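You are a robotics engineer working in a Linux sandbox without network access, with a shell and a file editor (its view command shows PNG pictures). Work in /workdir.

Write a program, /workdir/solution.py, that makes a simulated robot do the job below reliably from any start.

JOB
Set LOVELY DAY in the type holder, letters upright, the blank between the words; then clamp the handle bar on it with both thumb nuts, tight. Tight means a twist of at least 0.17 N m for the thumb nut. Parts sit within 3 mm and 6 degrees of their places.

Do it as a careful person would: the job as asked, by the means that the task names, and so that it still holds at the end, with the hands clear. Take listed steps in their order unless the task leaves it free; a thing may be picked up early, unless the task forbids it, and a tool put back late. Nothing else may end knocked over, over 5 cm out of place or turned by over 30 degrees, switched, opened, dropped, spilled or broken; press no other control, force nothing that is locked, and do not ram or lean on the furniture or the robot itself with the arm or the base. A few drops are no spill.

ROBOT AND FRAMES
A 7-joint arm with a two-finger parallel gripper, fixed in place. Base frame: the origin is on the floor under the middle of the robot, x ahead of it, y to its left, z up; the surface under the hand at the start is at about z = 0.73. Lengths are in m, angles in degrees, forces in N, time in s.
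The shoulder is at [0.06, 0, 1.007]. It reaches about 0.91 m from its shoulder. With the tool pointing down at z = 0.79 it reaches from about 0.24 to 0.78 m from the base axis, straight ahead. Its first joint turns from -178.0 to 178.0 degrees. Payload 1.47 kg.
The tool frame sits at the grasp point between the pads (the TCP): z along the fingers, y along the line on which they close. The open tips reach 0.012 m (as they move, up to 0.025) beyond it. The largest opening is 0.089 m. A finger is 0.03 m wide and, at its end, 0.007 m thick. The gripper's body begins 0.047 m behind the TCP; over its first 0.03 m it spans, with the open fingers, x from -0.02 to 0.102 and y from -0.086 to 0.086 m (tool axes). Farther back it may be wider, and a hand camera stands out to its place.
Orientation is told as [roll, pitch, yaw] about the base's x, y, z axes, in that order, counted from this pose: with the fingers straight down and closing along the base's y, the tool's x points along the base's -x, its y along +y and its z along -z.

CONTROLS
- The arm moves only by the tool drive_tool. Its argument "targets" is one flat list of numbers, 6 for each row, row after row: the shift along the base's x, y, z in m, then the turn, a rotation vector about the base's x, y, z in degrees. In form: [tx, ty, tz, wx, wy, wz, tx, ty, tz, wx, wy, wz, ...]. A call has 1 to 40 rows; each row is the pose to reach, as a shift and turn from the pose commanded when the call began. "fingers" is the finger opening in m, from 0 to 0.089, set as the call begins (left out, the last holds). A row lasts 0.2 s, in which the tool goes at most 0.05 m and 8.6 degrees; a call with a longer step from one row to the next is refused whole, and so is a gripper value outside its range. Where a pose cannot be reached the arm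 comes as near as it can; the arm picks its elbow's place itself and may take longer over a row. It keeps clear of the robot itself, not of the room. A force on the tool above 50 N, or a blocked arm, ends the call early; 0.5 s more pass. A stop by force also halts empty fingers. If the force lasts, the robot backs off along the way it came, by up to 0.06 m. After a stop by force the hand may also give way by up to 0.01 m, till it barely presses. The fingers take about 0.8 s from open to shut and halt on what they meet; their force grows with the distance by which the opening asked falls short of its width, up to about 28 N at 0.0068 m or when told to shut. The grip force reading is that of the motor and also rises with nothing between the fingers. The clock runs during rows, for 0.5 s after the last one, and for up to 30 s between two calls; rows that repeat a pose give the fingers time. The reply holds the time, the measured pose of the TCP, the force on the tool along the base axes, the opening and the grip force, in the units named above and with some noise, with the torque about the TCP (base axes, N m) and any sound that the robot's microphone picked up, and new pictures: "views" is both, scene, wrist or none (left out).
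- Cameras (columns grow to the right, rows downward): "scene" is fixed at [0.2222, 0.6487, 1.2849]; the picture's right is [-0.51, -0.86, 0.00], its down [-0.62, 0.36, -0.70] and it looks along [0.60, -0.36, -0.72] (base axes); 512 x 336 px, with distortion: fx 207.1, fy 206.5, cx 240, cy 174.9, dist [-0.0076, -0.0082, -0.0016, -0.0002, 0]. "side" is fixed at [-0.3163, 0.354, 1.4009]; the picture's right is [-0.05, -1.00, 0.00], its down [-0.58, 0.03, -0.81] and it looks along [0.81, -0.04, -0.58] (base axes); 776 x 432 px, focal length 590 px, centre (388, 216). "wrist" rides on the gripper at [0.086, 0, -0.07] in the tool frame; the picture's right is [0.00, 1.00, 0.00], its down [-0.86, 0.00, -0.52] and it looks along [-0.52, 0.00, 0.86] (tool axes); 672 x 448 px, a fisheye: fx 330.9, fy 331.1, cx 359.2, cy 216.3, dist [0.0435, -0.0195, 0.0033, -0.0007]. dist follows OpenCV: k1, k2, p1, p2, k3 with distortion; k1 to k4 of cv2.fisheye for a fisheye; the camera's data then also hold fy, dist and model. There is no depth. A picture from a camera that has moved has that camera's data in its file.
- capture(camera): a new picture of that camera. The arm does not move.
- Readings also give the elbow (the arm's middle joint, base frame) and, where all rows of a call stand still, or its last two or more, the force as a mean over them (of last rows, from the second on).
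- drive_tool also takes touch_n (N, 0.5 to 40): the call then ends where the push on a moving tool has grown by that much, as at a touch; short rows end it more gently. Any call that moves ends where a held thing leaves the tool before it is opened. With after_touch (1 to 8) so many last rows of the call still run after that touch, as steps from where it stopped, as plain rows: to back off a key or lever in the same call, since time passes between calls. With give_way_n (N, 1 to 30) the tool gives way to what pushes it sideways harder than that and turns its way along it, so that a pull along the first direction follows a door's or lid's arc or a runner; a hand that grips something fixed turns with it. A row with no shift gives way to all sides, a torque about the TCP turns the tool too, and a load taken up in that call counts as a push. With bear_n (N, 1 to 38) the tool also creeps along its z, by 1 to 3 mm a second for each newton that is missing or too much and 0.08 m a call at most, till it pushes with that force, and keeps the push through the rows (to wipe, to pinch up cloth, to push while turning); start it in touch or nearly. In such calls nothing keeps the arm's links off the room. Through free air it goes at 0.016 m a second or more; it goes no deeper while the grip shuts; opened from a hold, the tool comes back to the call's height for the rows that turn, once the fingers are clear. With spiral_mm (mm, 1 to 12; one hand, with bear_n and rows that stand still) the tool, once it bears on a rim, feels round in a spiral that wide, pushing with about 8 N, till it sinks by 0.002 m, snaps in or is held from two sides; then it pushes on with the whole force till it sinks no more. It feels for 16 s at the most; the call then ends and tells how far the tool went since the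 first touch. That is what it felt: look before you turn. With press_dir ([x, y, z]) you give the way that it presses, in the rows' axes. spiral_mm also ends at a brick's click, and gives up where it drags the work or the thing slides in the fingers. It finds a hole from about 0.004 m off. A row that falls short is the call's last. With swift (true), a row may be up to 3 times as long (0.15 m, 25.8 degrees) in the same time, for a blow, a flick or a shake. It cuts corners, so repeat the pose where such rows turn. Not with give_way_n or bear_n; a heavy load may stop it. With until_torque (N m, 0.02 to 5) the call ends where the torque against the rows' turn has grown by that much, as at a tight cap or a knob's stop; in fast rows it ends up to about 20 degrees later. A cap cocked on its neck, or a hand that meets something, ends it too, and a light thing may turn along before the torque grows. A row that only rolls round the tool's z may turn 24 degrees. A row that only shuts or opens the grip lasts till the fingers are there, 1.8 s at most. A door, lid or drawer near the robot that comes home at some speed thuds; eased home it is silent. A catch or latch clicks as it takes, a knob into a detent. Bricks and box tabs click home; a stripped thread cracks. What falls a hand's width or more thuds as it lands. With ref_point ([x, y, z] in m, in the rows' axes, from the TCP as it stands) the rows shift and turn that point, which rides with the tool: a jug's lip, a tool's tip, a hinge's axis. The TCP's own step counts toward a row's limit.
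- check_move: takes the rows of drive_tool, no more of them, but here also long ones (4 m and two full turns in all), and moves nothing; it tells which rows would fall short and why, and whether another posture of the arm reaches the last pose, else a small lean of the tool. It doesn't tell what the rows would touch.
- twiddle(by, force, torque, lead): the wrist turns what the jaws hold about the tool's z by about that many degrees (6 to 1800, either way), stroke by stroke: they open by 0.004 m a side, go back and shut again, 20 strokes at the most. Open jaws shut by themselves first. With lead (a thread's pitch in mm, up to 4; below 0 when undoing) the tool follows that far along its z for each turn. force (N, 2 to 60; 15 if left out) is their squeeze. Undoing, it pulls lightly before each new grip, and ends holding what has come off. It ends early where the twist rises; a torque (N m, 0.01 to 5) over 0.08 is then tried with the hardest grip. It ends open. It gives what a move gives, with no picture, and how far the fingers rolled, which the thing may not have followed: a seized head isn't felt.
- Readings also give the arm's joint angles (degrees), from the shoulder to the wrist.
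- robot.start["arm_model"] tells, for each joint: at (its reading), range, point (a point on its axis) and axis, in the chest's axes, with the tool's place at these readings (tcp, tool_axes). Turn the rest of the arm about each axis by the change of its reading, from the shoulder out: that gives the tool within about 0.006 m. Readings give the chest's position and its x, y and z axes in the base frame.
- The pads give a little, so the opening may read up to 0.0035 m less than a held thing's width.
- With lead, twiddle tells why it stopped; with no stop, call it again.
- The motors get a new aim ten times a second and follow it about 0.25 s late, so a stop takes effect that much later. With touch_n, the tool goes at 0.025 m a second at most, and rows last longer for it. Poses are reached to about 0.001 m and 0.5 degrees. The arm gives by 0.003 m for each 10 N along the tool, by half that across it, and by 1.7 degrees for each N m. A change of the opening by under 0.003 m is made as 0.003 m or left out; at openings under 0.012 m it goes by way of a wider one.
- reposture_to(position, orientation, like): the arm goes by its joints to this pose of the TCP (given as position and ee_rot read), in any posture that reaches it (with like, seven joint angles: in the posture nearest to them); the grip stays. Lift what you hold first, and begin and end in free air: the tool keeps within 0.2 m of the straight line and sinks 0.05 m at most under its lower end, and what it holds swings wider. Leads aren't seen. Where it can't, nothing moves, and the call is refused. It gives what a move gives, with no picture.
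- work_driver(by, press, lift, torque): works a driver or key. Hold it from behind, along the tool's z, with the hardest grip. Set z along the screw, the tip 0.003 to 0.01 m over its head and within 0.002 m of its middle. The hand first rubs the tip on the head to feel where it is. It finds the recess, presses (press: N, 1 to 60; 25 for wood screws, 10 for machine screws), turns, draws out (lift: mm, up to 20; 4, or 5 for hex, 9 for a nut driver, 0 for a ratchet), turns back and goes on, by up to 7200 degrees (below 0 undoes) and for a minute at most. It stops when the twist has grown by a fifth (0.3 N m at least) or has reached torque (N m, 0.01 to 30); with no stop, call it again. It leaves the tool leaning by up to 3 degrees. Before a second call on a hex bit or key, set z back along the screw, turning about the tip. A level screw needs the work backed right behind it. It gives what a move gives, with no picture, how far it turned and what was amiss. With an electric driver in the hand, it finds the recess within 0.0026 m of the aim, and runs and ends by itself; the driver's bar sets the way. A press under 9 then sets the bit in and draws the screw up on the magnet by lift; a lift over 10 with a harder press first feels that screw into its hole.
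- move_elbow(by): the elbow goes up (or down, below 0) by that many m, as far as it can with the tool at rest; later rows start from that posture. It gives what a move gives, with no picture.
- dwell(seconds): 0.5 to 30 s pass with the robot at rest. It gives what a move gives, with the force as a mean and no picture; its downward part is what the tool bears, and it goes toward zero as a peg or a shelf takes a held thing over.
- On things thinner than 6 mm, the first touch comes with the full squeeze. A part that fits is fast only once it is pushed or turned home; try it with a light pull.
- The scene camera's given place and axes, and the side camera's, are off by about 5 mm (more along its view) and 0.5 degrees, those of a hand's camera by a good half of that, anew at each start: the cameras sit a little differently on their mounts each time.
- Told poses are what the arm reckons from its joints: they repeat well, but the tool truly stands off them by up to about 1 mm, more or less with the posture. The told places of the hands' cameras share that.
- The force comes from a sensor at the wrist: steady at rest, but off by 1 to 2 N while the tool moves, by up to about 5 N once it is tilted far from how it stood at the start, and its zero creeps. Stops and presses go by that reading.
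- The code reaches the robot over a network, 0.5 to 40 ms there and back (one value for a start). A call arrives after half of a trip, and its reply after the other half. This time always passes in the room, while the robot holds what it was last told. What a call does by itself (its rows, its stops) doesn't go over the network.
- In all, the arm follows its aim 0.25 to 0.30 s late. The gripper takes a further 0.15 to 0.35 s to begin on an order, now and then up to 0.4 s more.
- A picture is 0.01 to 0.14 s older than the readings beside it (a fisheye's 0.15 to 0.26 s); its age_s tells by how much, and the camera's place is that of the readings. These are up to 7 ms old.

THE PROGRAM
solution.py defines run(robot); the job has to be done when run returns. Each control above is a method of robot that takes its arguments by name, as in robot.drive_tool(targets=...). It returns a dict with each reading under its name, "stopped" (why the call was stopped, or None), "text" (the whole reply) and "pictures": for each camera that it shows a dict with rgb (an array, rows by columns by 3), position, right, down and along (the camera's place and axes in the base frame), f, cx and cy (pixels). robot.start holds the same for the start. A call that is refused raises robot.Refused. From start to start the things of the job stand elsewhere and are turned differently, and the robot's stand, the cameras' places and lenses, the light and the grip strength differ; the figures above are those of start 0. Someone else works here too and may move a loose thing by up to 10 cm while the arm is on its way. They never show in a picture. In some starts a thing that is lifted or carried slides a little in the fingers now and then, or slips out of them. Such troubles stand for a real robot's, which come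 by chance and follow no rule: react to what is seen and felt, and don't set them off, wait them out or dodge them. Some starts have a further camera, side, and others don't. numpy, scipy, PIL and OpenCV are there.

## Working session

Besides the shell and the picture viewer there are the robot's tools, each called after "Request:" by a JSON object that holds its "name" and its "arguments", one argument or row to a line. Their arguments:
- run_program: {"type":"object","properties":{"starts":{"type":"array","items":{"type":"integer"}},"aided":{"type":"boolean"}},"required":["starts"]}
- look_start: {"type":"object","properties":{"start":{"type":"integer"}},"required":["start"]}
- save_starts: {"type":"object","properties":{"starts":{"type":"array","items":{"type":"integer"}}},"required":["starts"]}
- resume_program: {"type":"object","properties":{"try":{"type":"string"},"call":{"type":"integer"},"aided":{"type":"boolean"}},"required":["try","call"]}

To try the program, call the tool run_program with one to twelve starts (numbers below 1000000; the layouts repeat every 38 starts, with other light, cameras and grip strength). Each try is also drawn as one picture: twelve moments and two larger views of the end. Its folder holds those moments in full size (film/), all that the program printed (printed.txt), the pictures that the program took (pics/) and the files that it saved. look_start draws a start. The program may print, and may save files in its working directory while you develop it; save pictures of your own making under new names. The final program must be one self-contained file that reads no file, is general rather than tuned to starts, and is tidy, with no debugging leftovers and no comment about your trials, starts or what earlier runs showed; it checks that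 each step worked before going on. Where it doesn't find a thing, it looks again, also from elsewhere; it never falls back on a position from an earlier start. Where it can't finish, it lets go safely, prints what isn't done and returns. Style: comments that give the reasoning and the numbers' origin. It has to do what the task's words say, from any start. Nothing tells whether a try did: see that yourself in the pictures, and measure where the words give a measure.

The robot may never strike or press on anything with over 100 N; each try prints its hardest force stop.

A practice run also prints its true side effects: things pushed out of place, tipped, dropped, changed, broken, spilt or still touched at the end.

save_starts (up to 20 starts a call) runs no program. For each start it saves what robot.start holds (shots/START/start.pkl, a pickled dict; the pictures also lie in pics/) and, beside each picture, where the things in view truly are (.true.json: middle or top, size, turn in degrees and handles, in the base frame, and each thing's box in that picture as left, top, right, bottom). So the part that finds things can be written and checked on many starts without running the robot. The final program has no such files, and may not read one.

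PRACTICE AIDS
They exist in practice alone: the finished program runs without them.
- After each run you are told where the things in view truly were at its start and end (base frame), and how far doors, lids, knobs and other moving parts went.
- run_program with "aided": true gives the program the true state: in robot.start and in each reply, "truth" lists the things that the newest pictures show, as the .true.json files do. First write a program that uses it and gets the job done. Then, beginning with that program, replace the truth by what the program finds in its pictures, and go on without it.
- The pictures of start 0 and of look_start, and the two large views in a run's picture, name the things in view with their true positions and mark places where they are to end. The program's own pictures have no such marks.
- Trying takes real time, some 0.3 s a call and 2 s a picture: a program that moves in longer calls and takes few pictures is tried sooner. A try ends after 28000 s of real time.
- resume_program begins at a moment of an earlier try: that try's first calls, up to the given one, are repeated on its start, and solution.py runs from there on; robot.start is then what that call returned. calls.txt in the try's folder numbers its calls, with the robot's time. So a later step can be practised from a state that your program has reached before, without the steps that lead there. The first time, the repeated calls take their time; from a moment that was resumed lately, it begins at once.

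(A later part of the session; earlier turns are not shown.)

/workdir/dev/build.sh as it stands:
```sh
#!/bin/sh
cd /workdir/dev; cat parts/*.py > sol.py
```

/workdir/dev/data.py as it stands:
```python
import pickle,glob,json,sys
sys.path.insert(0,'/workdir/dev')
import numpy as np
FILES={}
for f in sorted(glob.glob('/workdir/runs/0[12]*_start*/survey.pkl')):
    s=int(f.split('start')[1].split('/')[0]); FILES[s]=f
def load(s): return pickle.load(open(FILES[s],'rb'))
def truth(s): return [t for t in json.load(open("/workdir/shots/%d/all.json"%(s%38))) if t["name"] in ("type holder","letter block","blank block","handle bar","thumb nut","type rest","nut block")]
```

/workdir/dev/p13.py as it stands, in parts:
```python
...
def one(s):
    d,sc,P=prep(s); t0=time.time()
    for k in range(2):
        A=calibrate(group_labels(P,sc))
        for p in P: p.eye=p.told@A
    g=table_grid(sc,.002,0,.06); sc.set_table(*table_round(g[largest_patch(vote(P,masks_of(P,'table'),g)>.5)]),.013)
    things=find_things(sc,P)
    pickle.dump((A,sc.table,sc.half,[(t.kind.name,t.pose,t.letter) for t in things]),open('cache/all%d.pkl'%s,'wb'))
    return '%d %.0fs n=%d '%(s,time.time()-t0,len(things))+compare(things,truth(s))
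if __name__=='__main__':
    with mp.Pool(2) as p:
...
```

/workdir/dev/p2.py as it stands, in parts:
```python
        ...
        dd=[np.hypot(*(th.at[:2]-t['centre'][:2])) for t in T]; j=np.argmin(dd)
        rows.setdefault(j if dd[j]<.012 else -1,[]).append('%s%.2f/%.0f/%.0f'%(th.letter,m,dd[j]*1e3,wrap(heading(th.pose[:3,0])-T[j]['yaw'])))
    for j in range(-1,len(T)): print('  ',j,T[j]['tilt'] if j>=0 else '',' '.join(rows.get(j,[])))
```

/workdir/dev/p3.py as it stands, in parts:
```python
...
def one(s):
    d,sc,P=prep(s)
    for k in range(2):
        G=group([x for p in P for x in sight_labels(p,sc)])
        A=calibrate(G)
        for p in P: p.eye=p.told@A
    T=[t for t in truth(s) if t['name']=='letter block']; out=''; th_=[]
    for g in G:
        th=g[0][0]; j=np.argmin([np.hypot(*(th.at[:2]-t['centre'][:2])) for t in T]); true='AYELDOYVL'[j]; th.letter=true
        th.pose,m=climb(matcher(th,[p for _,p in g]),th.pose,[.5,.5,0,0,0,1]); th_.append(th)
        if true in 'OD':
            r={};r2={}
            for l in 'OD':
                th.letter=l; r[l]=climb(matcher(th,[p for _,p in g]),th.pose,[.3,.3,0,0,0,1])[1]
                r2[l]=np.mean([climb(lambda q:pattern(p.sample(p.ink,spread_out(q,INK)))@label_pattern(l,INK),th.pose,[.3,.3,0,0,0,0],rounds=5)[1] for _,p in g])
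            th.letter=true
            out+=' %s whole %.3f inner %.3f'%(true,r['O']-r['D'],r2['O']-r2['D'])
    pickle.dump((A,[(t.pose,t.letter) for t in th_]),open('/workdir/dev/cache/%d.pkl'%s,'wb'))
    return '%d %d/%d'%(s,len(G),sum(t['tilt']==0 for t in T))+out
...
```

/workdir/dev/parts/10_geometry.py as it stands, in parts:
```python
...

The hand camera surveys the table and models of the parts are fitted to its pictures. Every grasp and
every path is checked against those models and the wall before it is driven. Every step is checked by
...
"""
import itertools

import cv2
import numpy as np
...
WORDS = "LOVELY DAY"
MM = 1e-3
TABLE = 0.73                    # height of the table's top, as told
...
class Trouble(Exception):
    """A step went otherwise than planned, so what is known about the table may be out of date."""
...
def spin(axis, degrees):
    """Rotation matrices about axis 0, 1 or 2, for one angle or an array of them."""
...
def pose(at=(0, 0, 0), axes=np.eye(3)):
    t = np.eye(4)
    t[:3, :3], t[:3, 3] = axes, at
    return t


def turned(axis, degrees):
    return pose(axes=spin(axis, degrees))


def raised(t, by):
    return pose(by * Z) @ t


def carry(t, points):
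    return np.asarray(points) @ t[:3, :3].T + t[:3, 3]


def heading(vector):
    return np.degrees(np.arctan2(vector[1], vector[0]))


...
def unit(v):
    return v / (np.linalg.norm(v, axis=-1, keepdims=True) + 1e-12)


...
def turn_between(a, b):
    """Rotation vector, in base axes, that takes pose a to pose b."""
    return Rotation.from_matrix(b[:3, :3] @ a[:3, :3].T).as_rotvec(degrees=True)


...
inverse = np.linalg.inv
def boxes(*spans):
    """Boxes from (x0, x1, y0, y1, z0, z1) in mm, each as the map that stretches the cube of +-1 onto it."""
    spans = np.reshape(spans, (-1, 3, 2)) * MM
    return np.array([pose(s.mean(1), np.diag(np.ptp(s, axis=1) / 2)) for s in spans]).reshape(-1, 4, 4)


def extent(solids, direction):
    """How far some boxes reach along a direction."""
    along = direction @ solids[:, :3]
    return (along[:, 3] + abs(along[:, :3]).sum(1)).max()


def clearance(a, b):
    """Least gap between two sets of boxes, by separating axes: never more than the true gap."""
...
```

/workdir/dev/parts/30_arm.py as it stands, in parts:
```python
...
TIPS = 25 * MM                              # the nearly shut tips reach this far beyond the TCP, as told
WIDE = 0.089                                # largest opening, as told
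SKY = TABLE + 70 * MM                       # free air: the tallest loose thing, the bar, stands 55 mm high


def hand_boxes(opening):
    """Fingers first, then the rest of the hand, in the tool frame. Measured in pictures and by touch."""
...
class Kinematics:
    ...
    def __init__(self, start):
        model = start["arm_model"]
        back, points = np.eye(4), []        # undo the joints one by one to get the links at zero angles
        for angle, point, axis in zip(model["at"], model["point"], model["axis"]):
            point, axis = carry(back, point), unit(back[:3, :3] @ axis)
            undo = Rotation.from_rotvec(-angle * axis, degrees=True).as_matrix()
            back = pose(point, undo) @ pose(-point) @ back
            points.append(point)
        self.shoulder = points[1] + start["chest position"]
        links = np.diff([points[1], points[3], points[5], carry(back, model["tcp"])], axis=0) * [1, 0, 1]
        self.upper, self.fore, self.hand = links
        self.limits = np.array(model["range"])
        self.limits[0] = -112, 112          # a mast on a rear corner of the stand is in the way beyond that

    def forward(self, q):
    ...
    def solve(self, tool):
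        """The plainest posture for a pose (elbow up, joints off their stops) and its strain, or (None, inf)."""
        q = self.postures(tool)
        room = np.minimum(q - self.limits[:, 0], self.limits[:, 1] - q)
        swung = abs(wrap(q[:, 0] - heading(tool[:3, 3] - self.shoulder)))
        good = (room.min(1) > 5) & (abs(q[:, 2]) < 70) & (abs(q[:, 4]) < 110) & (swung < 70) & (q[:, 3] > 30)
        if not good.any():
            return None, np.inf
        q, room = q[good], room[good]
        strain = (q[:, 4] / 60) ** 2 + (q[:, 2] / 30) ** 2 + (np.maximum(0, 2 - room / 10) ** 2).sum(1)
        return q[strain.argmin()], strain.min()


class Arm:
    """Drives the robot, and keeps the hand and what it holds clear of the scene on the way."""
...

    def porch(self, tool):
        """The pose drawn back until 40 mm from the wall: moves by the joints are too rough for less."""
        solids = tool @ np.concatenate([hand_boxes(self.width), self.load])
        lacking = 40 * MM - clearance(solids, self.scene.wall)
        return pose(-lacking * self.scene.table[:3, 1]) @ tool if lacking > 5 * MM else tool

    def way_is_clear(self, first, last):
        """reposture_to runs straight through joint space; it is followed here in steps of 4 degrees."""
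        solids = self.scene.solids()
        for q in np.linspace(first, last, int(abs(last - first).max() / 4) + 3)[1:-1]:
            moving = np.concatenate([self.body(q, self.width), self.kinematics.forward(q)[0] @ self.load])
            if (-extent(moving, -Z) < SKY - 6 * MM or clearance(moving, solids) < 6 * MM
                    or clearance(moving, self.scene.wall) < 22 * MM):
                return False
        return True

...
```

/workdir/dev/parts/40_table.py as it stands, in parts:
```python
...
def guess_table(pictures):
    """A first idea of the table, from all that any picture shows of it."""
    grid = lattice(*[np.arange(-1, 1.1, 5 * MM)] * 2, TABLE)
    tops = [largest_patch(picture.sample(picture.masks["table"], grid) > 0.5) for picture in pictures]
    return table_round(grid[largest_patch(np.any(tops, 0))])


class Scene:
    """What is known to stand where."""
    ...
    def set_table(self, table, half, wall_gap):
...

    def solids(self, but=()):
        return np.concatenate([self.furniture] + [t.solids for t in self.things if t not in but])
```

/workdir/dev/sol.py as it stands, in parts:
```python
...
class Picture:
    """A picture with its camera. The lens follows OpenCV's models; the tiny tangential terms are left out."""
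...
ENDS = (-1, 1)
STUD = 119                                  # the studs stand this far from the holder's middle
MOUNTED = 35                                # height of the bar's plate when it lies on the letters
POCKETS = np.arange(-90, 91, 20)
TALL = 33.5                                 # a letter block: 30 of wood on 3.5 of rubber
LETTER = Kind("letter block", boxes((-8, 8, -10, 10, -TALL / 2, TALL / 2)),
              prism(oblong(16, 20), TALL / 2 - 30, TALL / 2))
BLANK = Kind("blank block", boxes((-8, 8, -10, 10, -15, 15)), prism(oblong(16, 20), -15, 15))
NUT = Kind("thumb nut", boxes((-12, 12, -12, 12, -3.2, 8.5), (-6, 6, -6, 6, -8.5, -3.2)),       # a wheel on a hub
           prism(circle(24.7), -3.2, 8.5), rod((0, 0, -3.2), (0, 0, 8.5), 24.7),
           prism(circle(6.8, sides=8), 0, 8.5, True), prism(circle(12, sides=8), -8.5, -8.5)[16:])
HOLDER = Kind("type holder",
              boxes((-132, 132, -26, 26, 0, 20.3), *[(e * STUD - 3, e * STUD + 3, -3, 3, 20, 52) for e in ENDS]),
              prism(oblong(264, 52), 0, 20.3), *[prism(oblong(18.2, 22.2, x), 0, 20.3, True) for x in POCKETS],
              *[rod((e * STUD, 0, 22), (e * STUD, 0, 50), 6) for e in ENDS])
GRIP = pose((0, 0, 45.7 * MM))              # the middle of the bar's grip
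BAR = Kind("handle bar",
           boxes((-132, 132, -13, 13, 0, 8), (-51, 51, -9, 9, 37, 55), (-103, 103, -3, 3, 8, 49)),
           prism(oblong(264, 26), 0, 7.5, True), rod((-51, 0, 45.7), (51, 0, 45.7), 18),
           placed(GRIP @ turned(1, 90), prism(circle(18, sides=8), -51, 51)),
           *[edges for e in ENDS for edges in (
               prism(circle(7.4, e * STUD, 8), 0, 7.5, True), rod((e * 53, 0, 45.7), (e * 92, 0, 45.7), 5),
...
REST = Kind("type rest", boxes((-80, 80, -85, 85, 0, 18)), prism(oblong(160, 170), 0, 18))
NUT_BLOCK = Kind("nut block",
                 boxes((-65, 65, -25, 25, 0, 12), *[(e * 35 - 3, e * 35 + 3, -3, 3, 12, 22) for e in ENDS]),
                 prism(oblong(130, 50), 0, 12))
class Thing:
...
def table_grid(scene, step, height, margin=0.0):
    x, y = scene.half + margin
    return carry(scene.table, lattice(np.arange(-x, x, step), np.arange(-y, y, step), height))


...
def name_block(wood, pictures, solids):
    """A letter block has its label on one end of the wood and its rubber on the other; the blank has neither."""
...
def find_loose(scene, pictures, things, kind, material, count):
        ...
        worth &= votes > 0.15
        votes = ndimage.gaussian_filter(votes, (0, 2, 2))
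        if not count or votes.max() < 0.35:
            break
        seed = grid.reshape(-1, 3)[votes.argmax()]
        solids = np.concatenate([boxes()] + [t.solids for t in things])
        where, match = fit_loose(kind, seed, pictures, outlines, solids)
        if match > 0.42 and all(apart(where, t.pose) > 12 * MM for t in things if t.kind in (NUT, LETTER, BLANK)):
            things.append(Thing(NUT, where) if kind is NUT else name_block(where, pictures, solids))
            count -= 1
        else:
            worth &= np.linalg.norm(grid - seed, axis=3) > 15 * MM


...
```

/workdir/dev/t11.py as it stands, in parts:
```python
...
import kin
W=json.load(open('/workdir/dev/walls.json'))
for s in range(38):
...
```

```bash
cd /workdir/dev; export OMP_NUM_THREADS=1 OPENBLAS_NUM_THREADS=1
cat > parts/65_plan.py <<'E'
# ---------------------------------------------------------------- choosing grasps and moves

Grasp = namedtuple("Grasp", "cost grip width")      # grip: the thing's pose in the tool frame
Goal = namedtuple("Goal", "cost pose")
Move = namedtuple("Move", "cost thing grasp goal")
SLACK = 8 * MM                                      # the least that the fingers open beyond a thing's width


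def holds(thing):
    """How the pads can close on a thing: the line they close on, the width there, a cost, and points to cover."""
    x, y, z = thing.pose[:3, :3].T
    if thing.kind is NUT:
        wheel = carry(thing.pose, np.outer(np.linspace(-3, 8.5, 5), Z * MM))
        lines = spin(2, np.arange(0, 180, 15)) @ X if abs(z[2]) > 0.99 else [unit(np.cross(Z, z))]
        return [(line, 24 * MM, 0, wheel) for line in lines]
    if thing.kind is BAR:                           # the grip is round, so the hand may lean away from the wall
        middle = (thing.pose @ GRIP)[None, :3, 3]
        return [(y * c + z * s, 18 * MM, 8 * abs(s), middle) for c, s, _ in spin(2, [0, 18, -18, 36, -36]) @ X]
    body = carry(thing.solids[0], list(itertools.product(np.linspace(-1, 1, 7), repeat=3)))
    return [(y, 20 * MM, 0, body), (x, 16 * MM, 0.5, body), (z, np.ptp(body @ z), 3, body)]


def grasp_at(thing, line, points, tilt, offset, bite):
    """The tool's pose with the tips a bite (mm) past the nearest of the points, and shifted aside by an offset."""
    down = unit(line[2] * line - Z)
    along = Rotation.from_rotvec(tilt * line, degrees=True).apply(down)
    aside = np.cross(line, along)
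    tips = (points @ along).min() + bite * MM
    middle = points[points @ along < tips].mean(0)
    return pose(middle + (tips - TIPS - middle @ along) * along + offset * MM * aside, np.c_[aside, line, along])


def grasps(thing):
    """All ways to take a thing. Tilts of 36 and 54 degrees add up to the quarter turn that stands a thing up.

    A finger is twice as wide as a block, so offsets keep it off the next block or off the bar's post.
    """
    offsets = {NUT: (0, 9, -9), BAR: (0,)}.get(thing.kind, (0, 5, -5))
    found = []
    for (line, width, cost, points), side, tilt, offset, bite in itertools.product(
            holds(thing), (1, -1), (0, 12, -12, 24, -24, 36, -36, 45, -45, 54, -54), offsets, (11, 7.5)):
        if abs(line[2]) < 0.6:
            tool = grasp_at(thing, side * line, points, tilt, offset, bite)
            found.append(Grasp(cost + (tilt / 20) ** 2 + abs(offset) / 20 + (11 - bite) / 2,
                               inverse(tool) @ thing.pose, width))
    return sorted(found, key=lambda grasp: grasp.cost)


class Planner:
    """Finds moves whose poses are in reach and whose ways down are clear. Costs count about 1 for each
    drawback of the size of a 20 degree tilt."""

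    def __init__(self, scene, arm):
        self.scene, self.arm = scene, arm
        self.dice, self.whim = np.random.default_rng(0), 0      # after a mishap, chance varies the choice

    def effort(self, tool, opening, solids, load=boxes()):
        """The cost of coming straight down to a pose; inf if that is blocked or out of reach."""
        hand = tool @ hand_boxes(opening)
        to_wall = clearance(hand, self.scene.wall)
        if -extent(hand, -Z) < TABLE + 1.5 * MM or to_wall < 5 * MM:
            return np.inf
        gap = clearance(np.concatenate([raised(hand, h * MM) for h in (0, 15, 35)]), solids)
        if gap < 1.2 * MM:
            return np.inf
        q, strain = self.arm.kinematics.solve(tool)
        if q is None or clearance(self.arm.body(q, opening)[-2:], np.concatenate([solids, self.scene.wall])) < 5 * MM:
            return np.inf
        strain = max(strain, self.arm.kinematics.solve(self.arm.above(tool, load))[1])
        return strain + max(0, 1.5 - gap / (3 * MM)) + max(0, 2 - to_wall / (15 * MM))

    def placing(self, kind, grasp, goals, solids, limit=np.inf):
        """The cheapest of some goals for a thing in a grasp, with its cost; None if all cost more than a limit."""
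        best = None
        for goal in goals:
            if goal.cost < limit:
                tool = goal.pose @ inverse(grasp.grip)
                cost = goal.cost + 4 * (1 + tool[2, 2]) + self.effort(tool, grasp.width + SLACK, solids,
                                                                     grasp.grip @ kind.solids)
                if cost < limit:
                    best, limit = Goal(cost, goal.pose), cost
        return best

    def direct(self, thing, goals, but=()):
        """The cheapest move that takes a thing to one of some goals in one go, or None."""
        solids, best = self.scene.solids(but=(thing, *but)), Move(np.inf, None, None, None)
        others = self.scene.solids(but=(thing, *but, *self.scene.all(HOLDER)))
        goals = [goal for goal in goals if clearance(goal.pose @ thing.kind.solids, others) > -2 * MM]
        for grasp in grasps(thing):
            if grasp.cost > best.cost:
                break
            fitting = [goal for goal in goals if (goal.pose @ inverse(grasp.grip))[2, 2] < -0.5]
            if fitting:
                cost = grasp.cost + self.whim * self.dice.random()
                cost += self.effort(thing.pose @ inverse(grasp.grip), grasp.width + SLACK, solids)
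                goal = cost < best.cost and self.placing(thing.kind, grasp, fitting, solids, best.cost - cost)
                if goal:
                    best = Move(cost + goal.cost, thing, grasp, goal.pose)
        return best if best.thing else None

    def parking(self, thing, attitude=np.eye(3), spots=3):
        """Poses on the table in an attitude, at the few spots that are most open and in easy reach."""
        scene, solids = self.scene, self.scene.solids(but=(thing,))
        rests = pose(axes=attitude) @ thing.kind.solids
        radius = max(extent(rests, X), extent(rests, Y))
        choice = []
        for point in table_grid(scene, 30 * MM, 0, -0.06).reshape(-1, 3):
            reach = (point - self.arm.kinematics.shoulder)[:2]
            if 0.3 < np.linalg.norm(reach) < 0.62 and abs(heading(reach)) < 95:
                speck = pose(point + 12 * MM * Z) @ boxes((-1, 1, -1, 1, -1, 1))
                room = min(clearance(speck, solids[1:]), clearance(speck, scene.wall) - 0.06, radius + 0.1)
                choice.append((np.linalg.norm(point - thing.at) - 20 * room + self.whim * self.dice.random() / 5, *point))
        goals, taken = [], []
        for _, *point in sorted(choice):
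            if len(taken) < spots and all(np.linalg.norm(np.subtract(point, other)) > 0.05 for other in taken):
                poses = [pose(point + extent(rests, -Z) * Z, spin(2, yaw) @ attitude) for yaw in range(0, 360, 30)]
                poses = [p for p in poses if clearance(p @ thing.kind.solids, solids[1:]) > 15 * MM
                         and scene.has_room(p @ thing.kind.solids)]
                goals += [Goal(len(taken) / 2, p) for p in poses]
                taken += [point] if poses else []
        return goals

    def toward(self, thing, goals, but=()):
        """The first move toward some goals, by way of the table where it takes more than one grasp.

        Without goals, the thing is to stand upright in the open. None if there is no way.
        """
        move = goals and thing.upright and self.direct(thing, goals, but)
        if move:
            return move
        standing = self.parking(thing)
        if thing.kind is BLANK:
            standing += [Goal(cost, where @ turned(0, 180)) for cost, where in standing]
        sides = [] if thing.kind is BAR else [spin(axis, turn) for axis in (0, 1) for turn in (90, -90)]
        lying = [goal for side in sides if not thing.upright for goal in self.parking(thing, side, 1)]
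        for stops, onward in ((standing, goals), (lying, standing)):
            for _ in range(6):
                move = self.direct(thing, stops, but)
                if not move:
                    break
                if not onward or self.direct(Thing(thing.kind, move.goal), onward, (thing, *but)):
                    return move
                stops = [goal for goal in stops if np.linalg.norm(turn_between(goal.pose, move.goal)) > 40]
        return None

    def next_move(self, choices, goals, keep):
        """The next move for the handiest of some things, or else one that takes something out of its way."""
        for plan in (lambda t: goals and t.upright and self.direct(t, goals), lambda t: self.toward(t, goals)):
            moves = [move for move in map(plan, choices) if move]
            if moves:
                return min(moves, key=lambda move: move.cost)
        thing = choices[0]
        ends = np.concatenate([thing.solids] + [goal.pose @ thing.kind.solids for goal in goals[:1]])
        near = sorted((t for t in self.scene.all(LETTER, BLANK, NUT, BAR) if t is not thing and t not in keep),
                      key=lambda t: clearance(t.solids, ends))[:4]
        for crowd in [[t] for t in near] + [near]:
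            if self.toward(thing, goals, crowd):
                for other in crowd:
                    move = self.toward(other, [])
                    if move:
                        return move
        raise Trouble(f"no way was found to move the {thing.kind.name}")

    def stroke(self, nut):
        """The tool's pose in the middle of the longest stroke that turns a nut on its stud, and its half angle.

        The bar's post stands 19 mm from the stud, so a long stroke needs the fingers set off or leaning away.
        """
        solids, step, best = self.scene.solids(but=(nut,)), 7.5, (0, None)
        wheel = holds(nut)[0][3]
        for tilt, offset in itertools.product((0, 20, -20, 36, -36, 50, -50), (9, -9)):
            tools = [grasp_at(nut, line, wheel, tilt, offset, 9) for line in spin(2, np.arange(0, 360, step)) @ X]
            efforts = np.array([self.effort(tool, 24 * MM + SLACK, solids) for tool in tools])
            for count in range(13, int(best[0]), -1):
                worst = np.max([np.roll(efforts, -k) for k in range(count)], 0)
                if worst.min() < 8:
                    first = tools[worst.argmin()]
                    best = count, about(nut.at, (count - 1) * step / 2) @ first
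                    break
            if best[0] >= 10:
                break
        if best[0] < 5:
            raise Trouble("there is no room to turn a thumb nut")
        return best[1], (best[0] - 1) * step / 2


E
python3 - <<'E'
import re
def sub(p,a,b):
    p='/workdir/dev/parts/'+p; s=open(p).read(); assert a in s,(p,a); open(p,'w').write(s.replace(a,b))
sub('10_geometry.py','import itertools\n','import itertools\nfrom collections import namedtuple\n')
sub('10_geometry.py','def carry(','''def about(point, degrees):
    """A turn about the vertical through a point."""
    return pose(point, spin(2, degrees)) @ pose(-point)


def carry(''')
sub('40_table.py','''    def solids(self, but=()):''','''    def all(self, *kinds):
        return [thing for thing in self.things if thing.kind in kinds]

    @property
    def sky(self):
        """The height from which on the air is free: 15 mm over the tallest thing, or over the 55 mm of the bar."""
        return max([TABLE + 55 * MM] + [extent(thing.solids, Z) for thing in self.things]) + 15 * MM

    def has_room(self, solids):
        """Whether some boxes lie over the table, well in from its edges."""
        solids = inverse(self.table) @ solids
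        return all(extent(solids, side * axis) < half - 25 * MM
                   for axis, half in zip((X, Y), self.half) for side in (1, -1))

    def solids(self, but=()):
        """Boxes round everything but the wall and some things; the table comes first."""''')
sub('30_arm.py','''SKY = TABLE + 70 * MM                       # free air: the tallest loose thing, the bar, stands 55 mm high
''','')
sub('30_arm.py','-Z) < SKY - 6 * MM','-Z) < self.scene.sky - 6 * MM')
sub('30_arm.py','''    def porch(self''','''    def above(self, tool, load):
        """A pose lifted until the hand and its load are in free air."""
        lowest = -extent(tool @ np.concatenate([hand_boxes(0.03), load]), -Z)
        return raised(tool, max(0, self.scene.sky - lowest))

    def porch(self''')
sub('30_arm.py','''        self.limits[0] = -112, 112          # a mast on a rear corner of the stand is in the way beyond that
''','')
sub('30_arm.py','''        good = (room.min(1) > 5) & (abs(q[:, 2]) < 70) & (abs(q[:, 4]) < 110) & (swung < 70) & (q[:, 3] > 30)
''','''        good = (room.min(1) > 5) & (abs(q[:, 2]) < 70) & (abs(q[:, 4]) < 110) & (swung < 70) & (q[:, 3] > 30)
        good &= abs(q[:, 0]) < 107          # a mast on a rear corner of the stand is in the way beyond that
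        good &= abs(heading(tool[:3, 3] - self.shoulder)) < 107
''')
sub('70_job.py','> SKY','> self.scene.sky')
E
sh build.sh
cat > q1.py <<'E'
import sys,time,os; sys.path.insert(0,'/workdir/dev')
from data import *; from sol import *
import multiprocessing as mp
np.set_printoptions(precision=1,suppress=True,linewidth=200)
KINDS={k.name:k for k in (LETTER,BLANK,NUT,HOLDER,BAR,REST,NUT_BLOCK)}
W=json.load(open('/workdir/dev/walls.json'))
class Fake:
    def __init__(s,st): s.start=st
def world(l):
    sc=Scene(); st=pickle.load(open('/workdir/shots/%d/start.pkl'%l,'rb')); arm=Arm(Fake(st),sc)
    f=[s for s in FILES if s%38==l and os.path.exists('/workdir/dev/cache/all%d.pkl'%s)]
    if f:
        A,tb,half,T=pickle.load(open('/workdir/dev/cache/all%d.pkl'%f[0],'rb')); sc.set_table(tb,half,.013); sc.things=[Thing(KINDS[n],w,c) for n,w,c in T]
    else:
        tb,half=guess_table([Picture(p) for p in st['pictures'].values()]); n,b=W[str(l)]; b=round((b+.02)/.05)*.05-.016
        R=spin(2,n-90); sc.set_table(pose(R@[(R.T@tb[:3,3])[0],b-.21,TABLE],R),np.array([.542,.21]),.013); L=list('AYELDOYVL')
        for t in truth(l):
            k=KINDS[t['name']]; z=TABLE+{LETTER:TALL/2,BLANK:15,NUT:8.5}.get(k,0)*MM
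            sc.things.append(Thing(k,pose((*t['centre'][:2],z),spin(2,t['yaw']+90*(k is NUT_BLOCK))),L.pop(0) if k is LETTER else None))
    return sc,arm
def desc(m):
    t0=m.thing.pose@inverse(m.grasp.grip); t1=m.goal@inverse(m.grasp.grip); f=lambda t:np.degrees(np.arccos(np.clip(-t[2,2],-1,1)))
    return '%.0f/%.0f'%(f(t0),f(t1))
def simulate(sc,arm):
    pl=Planner(sc,arm); h=sc.all(HOLDER)[0]; out=''; keep=[]
    if h.pose[:3,1]@h.at<0: h.pose=h.pose@turned(2,180)
    def go(choices,goals,tag):
        nonlocal out
        for k in range(5):
            m=pl.next_move(choices,goals,keep); fin=any(m.goal is g.pose for g in goals)
            d=desc(m); hi=(m.goal[2,3]-goals[0].pose[2,3])*1e3 if fin else 0
            if not fin or m.cost>3: out+=' %s%s(%s c%.0f%s)'%(tag if m.thing in choices else 'BLOCKER '+m.thing.kind.name,'' if fin else '>park',d,m.cost,' +%.0f'%hi if hi>1 else '')
            m.thing.pose=raised(m.goal,-hi*MM)
            if m.thing.kind is BLANK and m.thing.pose[2,2]<-.9: m.thing.pose=m.thing.pose@turned(0,180)
            if fin or (not goals and m.thing in choices): return m.thing
        raise Trouble('loop')
    try:
        missing=list(WORDS.replace(' ',''))
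        for t in sc.all(LETTER):
            if t.letter: missing.remove(t.letter)
        for t in sc.all(LETTER):
            if not t.letter:
                while not t.upright: go([t],[],'?')
                t.letter=missing.pop()
        for x,c in zip(POCKETS,WORDS):
            seat=h.pose@pose((x*MM,0,(1+(15 if c==' ' else TALL/2))*MM))
            goals=[Goal(cost,raised(seat,up*MM)@turned(2,a)) for cost,up in ((0,0),(4,9),(5,12.5),(7,15)) for a in ((0,180) if c==' ' else (0,))]
            keep.append(go([t for t in (sc.all(BLANK) if c==' ' else sc.all(LETTER)) if t not in keep and (c==' ' or t.letter==c)],goals,c if c!=' ' else '_'))
        keep.append(go(sc.all(BAR),[Goal(0,raised(h.pose,MOUNTED*MM)@turned(2,a)) for a in (0,180)],'bar'))
        for e in ENDS:
            top=h.pose@pose((e*STUD*MM,0,(51+8.5)*MM))
            n=go([t for t in sc.all(NUT) if t not in keep],[Goal(0,top@turned(2,a)) for a in range(0,360,20)],'nut'); keep.append(n); n.pose=raised(n.pose,-.008)
            tool,half=pl.stroke(n)
            if half<45 or tool[2,2]>-.99: out+=' stroke(%.0f,%.0f)'%(np.degrees(np.arccos(-tool[2,2]-1e-9)),half)
    except Trouble as e: out+=' TROUBLE %s'%e
    return out
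def one(l):
    t0=time.time(); r=simulate(*world(l)); return '%d %.0fs'%(l,time.time()-t0)+r
if __name__=='__main__':
    with mp.Pool(2) as p:
        for r in p.imap(one,[int(a) for a in sys.argv[1:]] or range(38)): print(r,flush=True)
E
timeout 550 python3 q1.py 4 3 7 10 0 1
```

```text
4 6s V(12/12 c9 +12) Y(12/12 c3)
3 5s _(12/12 c3)
7 23s ?>park(36/54 c8) ?>park(36/54 c9) O(36/36 c9) Y(12/12 c4) bar(18/18 c4)
10 7s _(12/12 c4) Y(12/12 c8 +12) TROUBLE no way was found to move the thumb nut
0 28s L(24/24 c8 +9) O(12/12 c10 +12) V(12/12 c10 +12) E(12/12 c10 +12) L(12/12 c9 +12) Y(12/12 c9 +12) _(12/12 c11 +12) D>park(12/12 c0) D(12/12 c8 +12) A(12/12 c9 +12) Y(12/12 c9 +12) bar(36/36 c6) nut(12/12 c3) TROUBLE there is no room to turn a thumb nut
1 6s
```

```bash
cd /workdir/dev; export OMP_NUM_THREADS=1 OPENBLAS_NUM_THREADS=1
cat > edit.py <<'E'
def sub(p,a,b):
    p='/workdir/dev/parts/'+[f for f in __import__('os').listdir('/workdir/dev/parts') if f.startswith(str(p))][0]
    s=open(p).read(); assert s.count(a)==1,(p,s.count(a),a); open(p,'w').write(s.replace(a,b))
def cut(p,a,b,new):
    p='/workdir/dev/parts/'+[f for f in __import__('os').listdir('/workdir/dev/parts') if f.startswith(str(p))][0]
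    s=open(p).read(); i=s.index(a); j=s.index(b,i+1) if b else len(s); open(p,'w').write(s[:i]+new+s[j:])
E
python3 - <<'E'
from edit import *
sub(65,'''    offsets = {NUT: (0, 9, -9), BAR: (0,)}.get(thing.kind, (0, 5, -5))
''','''    offsets, bites = {NUT: (0, 9, -9), BAR: (0,)}.get(thing.kind, (0, 5, -5)), (11, 7.5)
    if not thing.upright:                           # the tips' corners leave little choice over the table
        offsets, bites = range(-9, 10, 3), (11, 9, 7, 5)
''')
sub(65,"offsets, (11, 7.5)):","offsets, bites):")
sub(65,'''        if thing.kind is BLANK:
''','''        if thing.kind is NUT and not thing.upright:         # a short drop lets the tilted fingers take more of it
            standing += [Goal(cost + 1, raised(where, 3 * MM)) for cost, where in standing]
        if thing.kind is BLANK:
''')
sub(60,'''things.append(Thing(NUT, where) if kind is NUT else name_block(where, pictures, solids))''','''things.append(Thing(NUT, levelled(where)) if kind is NUT else name_block(where, pictures, solids))''')
sub(10,'''def carry(''','''def levelled(t):
    """The pose turned about its own z until its y is level."""
    return t @ turned(2, heading(t[2, :2]))


def carry(''')
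sub(65,"else [unit(np.cross(Z, z))]","else [y]")
E
sh build.sh; sed -i 's/sc.things=\[Thing(KINDS\[n\],w,c)/sc.things=[Thing(KINDS[n],levelled(w) if n=="thumb nut" else w,c)/' q1.py; timeout 570 python3 q1.py $(seq 1 37)
```

```text
1 10s
2 5s
3 4s _(12/12 c3)
4 8s V(12/12 c9 +12) Y(12/12 c3)
5 5s L(12/12 c8 +12) nut(24/24 c4)
6 5s
7 24s ?>park(36/54 c8) ?>park(36/54 c9) O(36/36 c9) Y(12/12 c4) bar(18/18 c4)
8 4s L(12/12 c3)
9 4s E(24/24 c6)
10 7s _(12/12 c4) Y(12/12 c8 +12) nut>park(54/36 c15)
11 4s
12 5s
13 8s ?>park(0/0 c1) ?>park(36/54 c7)
14 8s ?>park(12/12 c2) ?>park(36/54 c7) L(24/24 c8 +9)
15 6s _>park(36/54 c6)
16 5s L(24/24 c6) _(24/24 c8 +9) Y(12/12 c3) nut(24/24 c5)
17 7s
18 6s O(36/36 c9)
19 7s Y(12/12 c8 +12)
20 10s ?>park(12/12 c1) ?>park(36/54 c7) _(12/12 c4) Y(24/24 c5)
21 5s ?>park(36/54 c6) O(12/12 c11 +12)
22 6s E(12/12 c9 +12)
23 6s bar(18/18 c4)
24 13s V(12/12 c8 +12) L(12/12 c4) A(24/24 c5)
25 6s ?>park(36/54 c7)
26 6s E(24/24 c4) D(12/12 c7 +12)
27 6s _(12/12 c3)
28 5s O(12/12 c3)
29 6s stroke(20,45) stroke(20,45)
30 7s ?>park(36/54 c6) O(12/12 c3) _(12/12 c3) D(12/12 c7 +12)
31 6s V(12/12 c4) A(24/24 c4) Y(36/36 c9)
32 4s O(24/24 c6) stroke(0,38)
33 5s ?>park(16/46 c2) D(24/24 c5) nut(12/12 c4)
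34 6s L(12/12 c3) O(12/12 c9 +12) L(24/24 c6) D(12/12 c4)
35 7s ?>park(36/54 c7) O(24/24 c11 +12) L(0/0 c3) nut(12/12 c4)
36 5s A(12/12 c9 +12)
37 6s V(12/12 c3)
```

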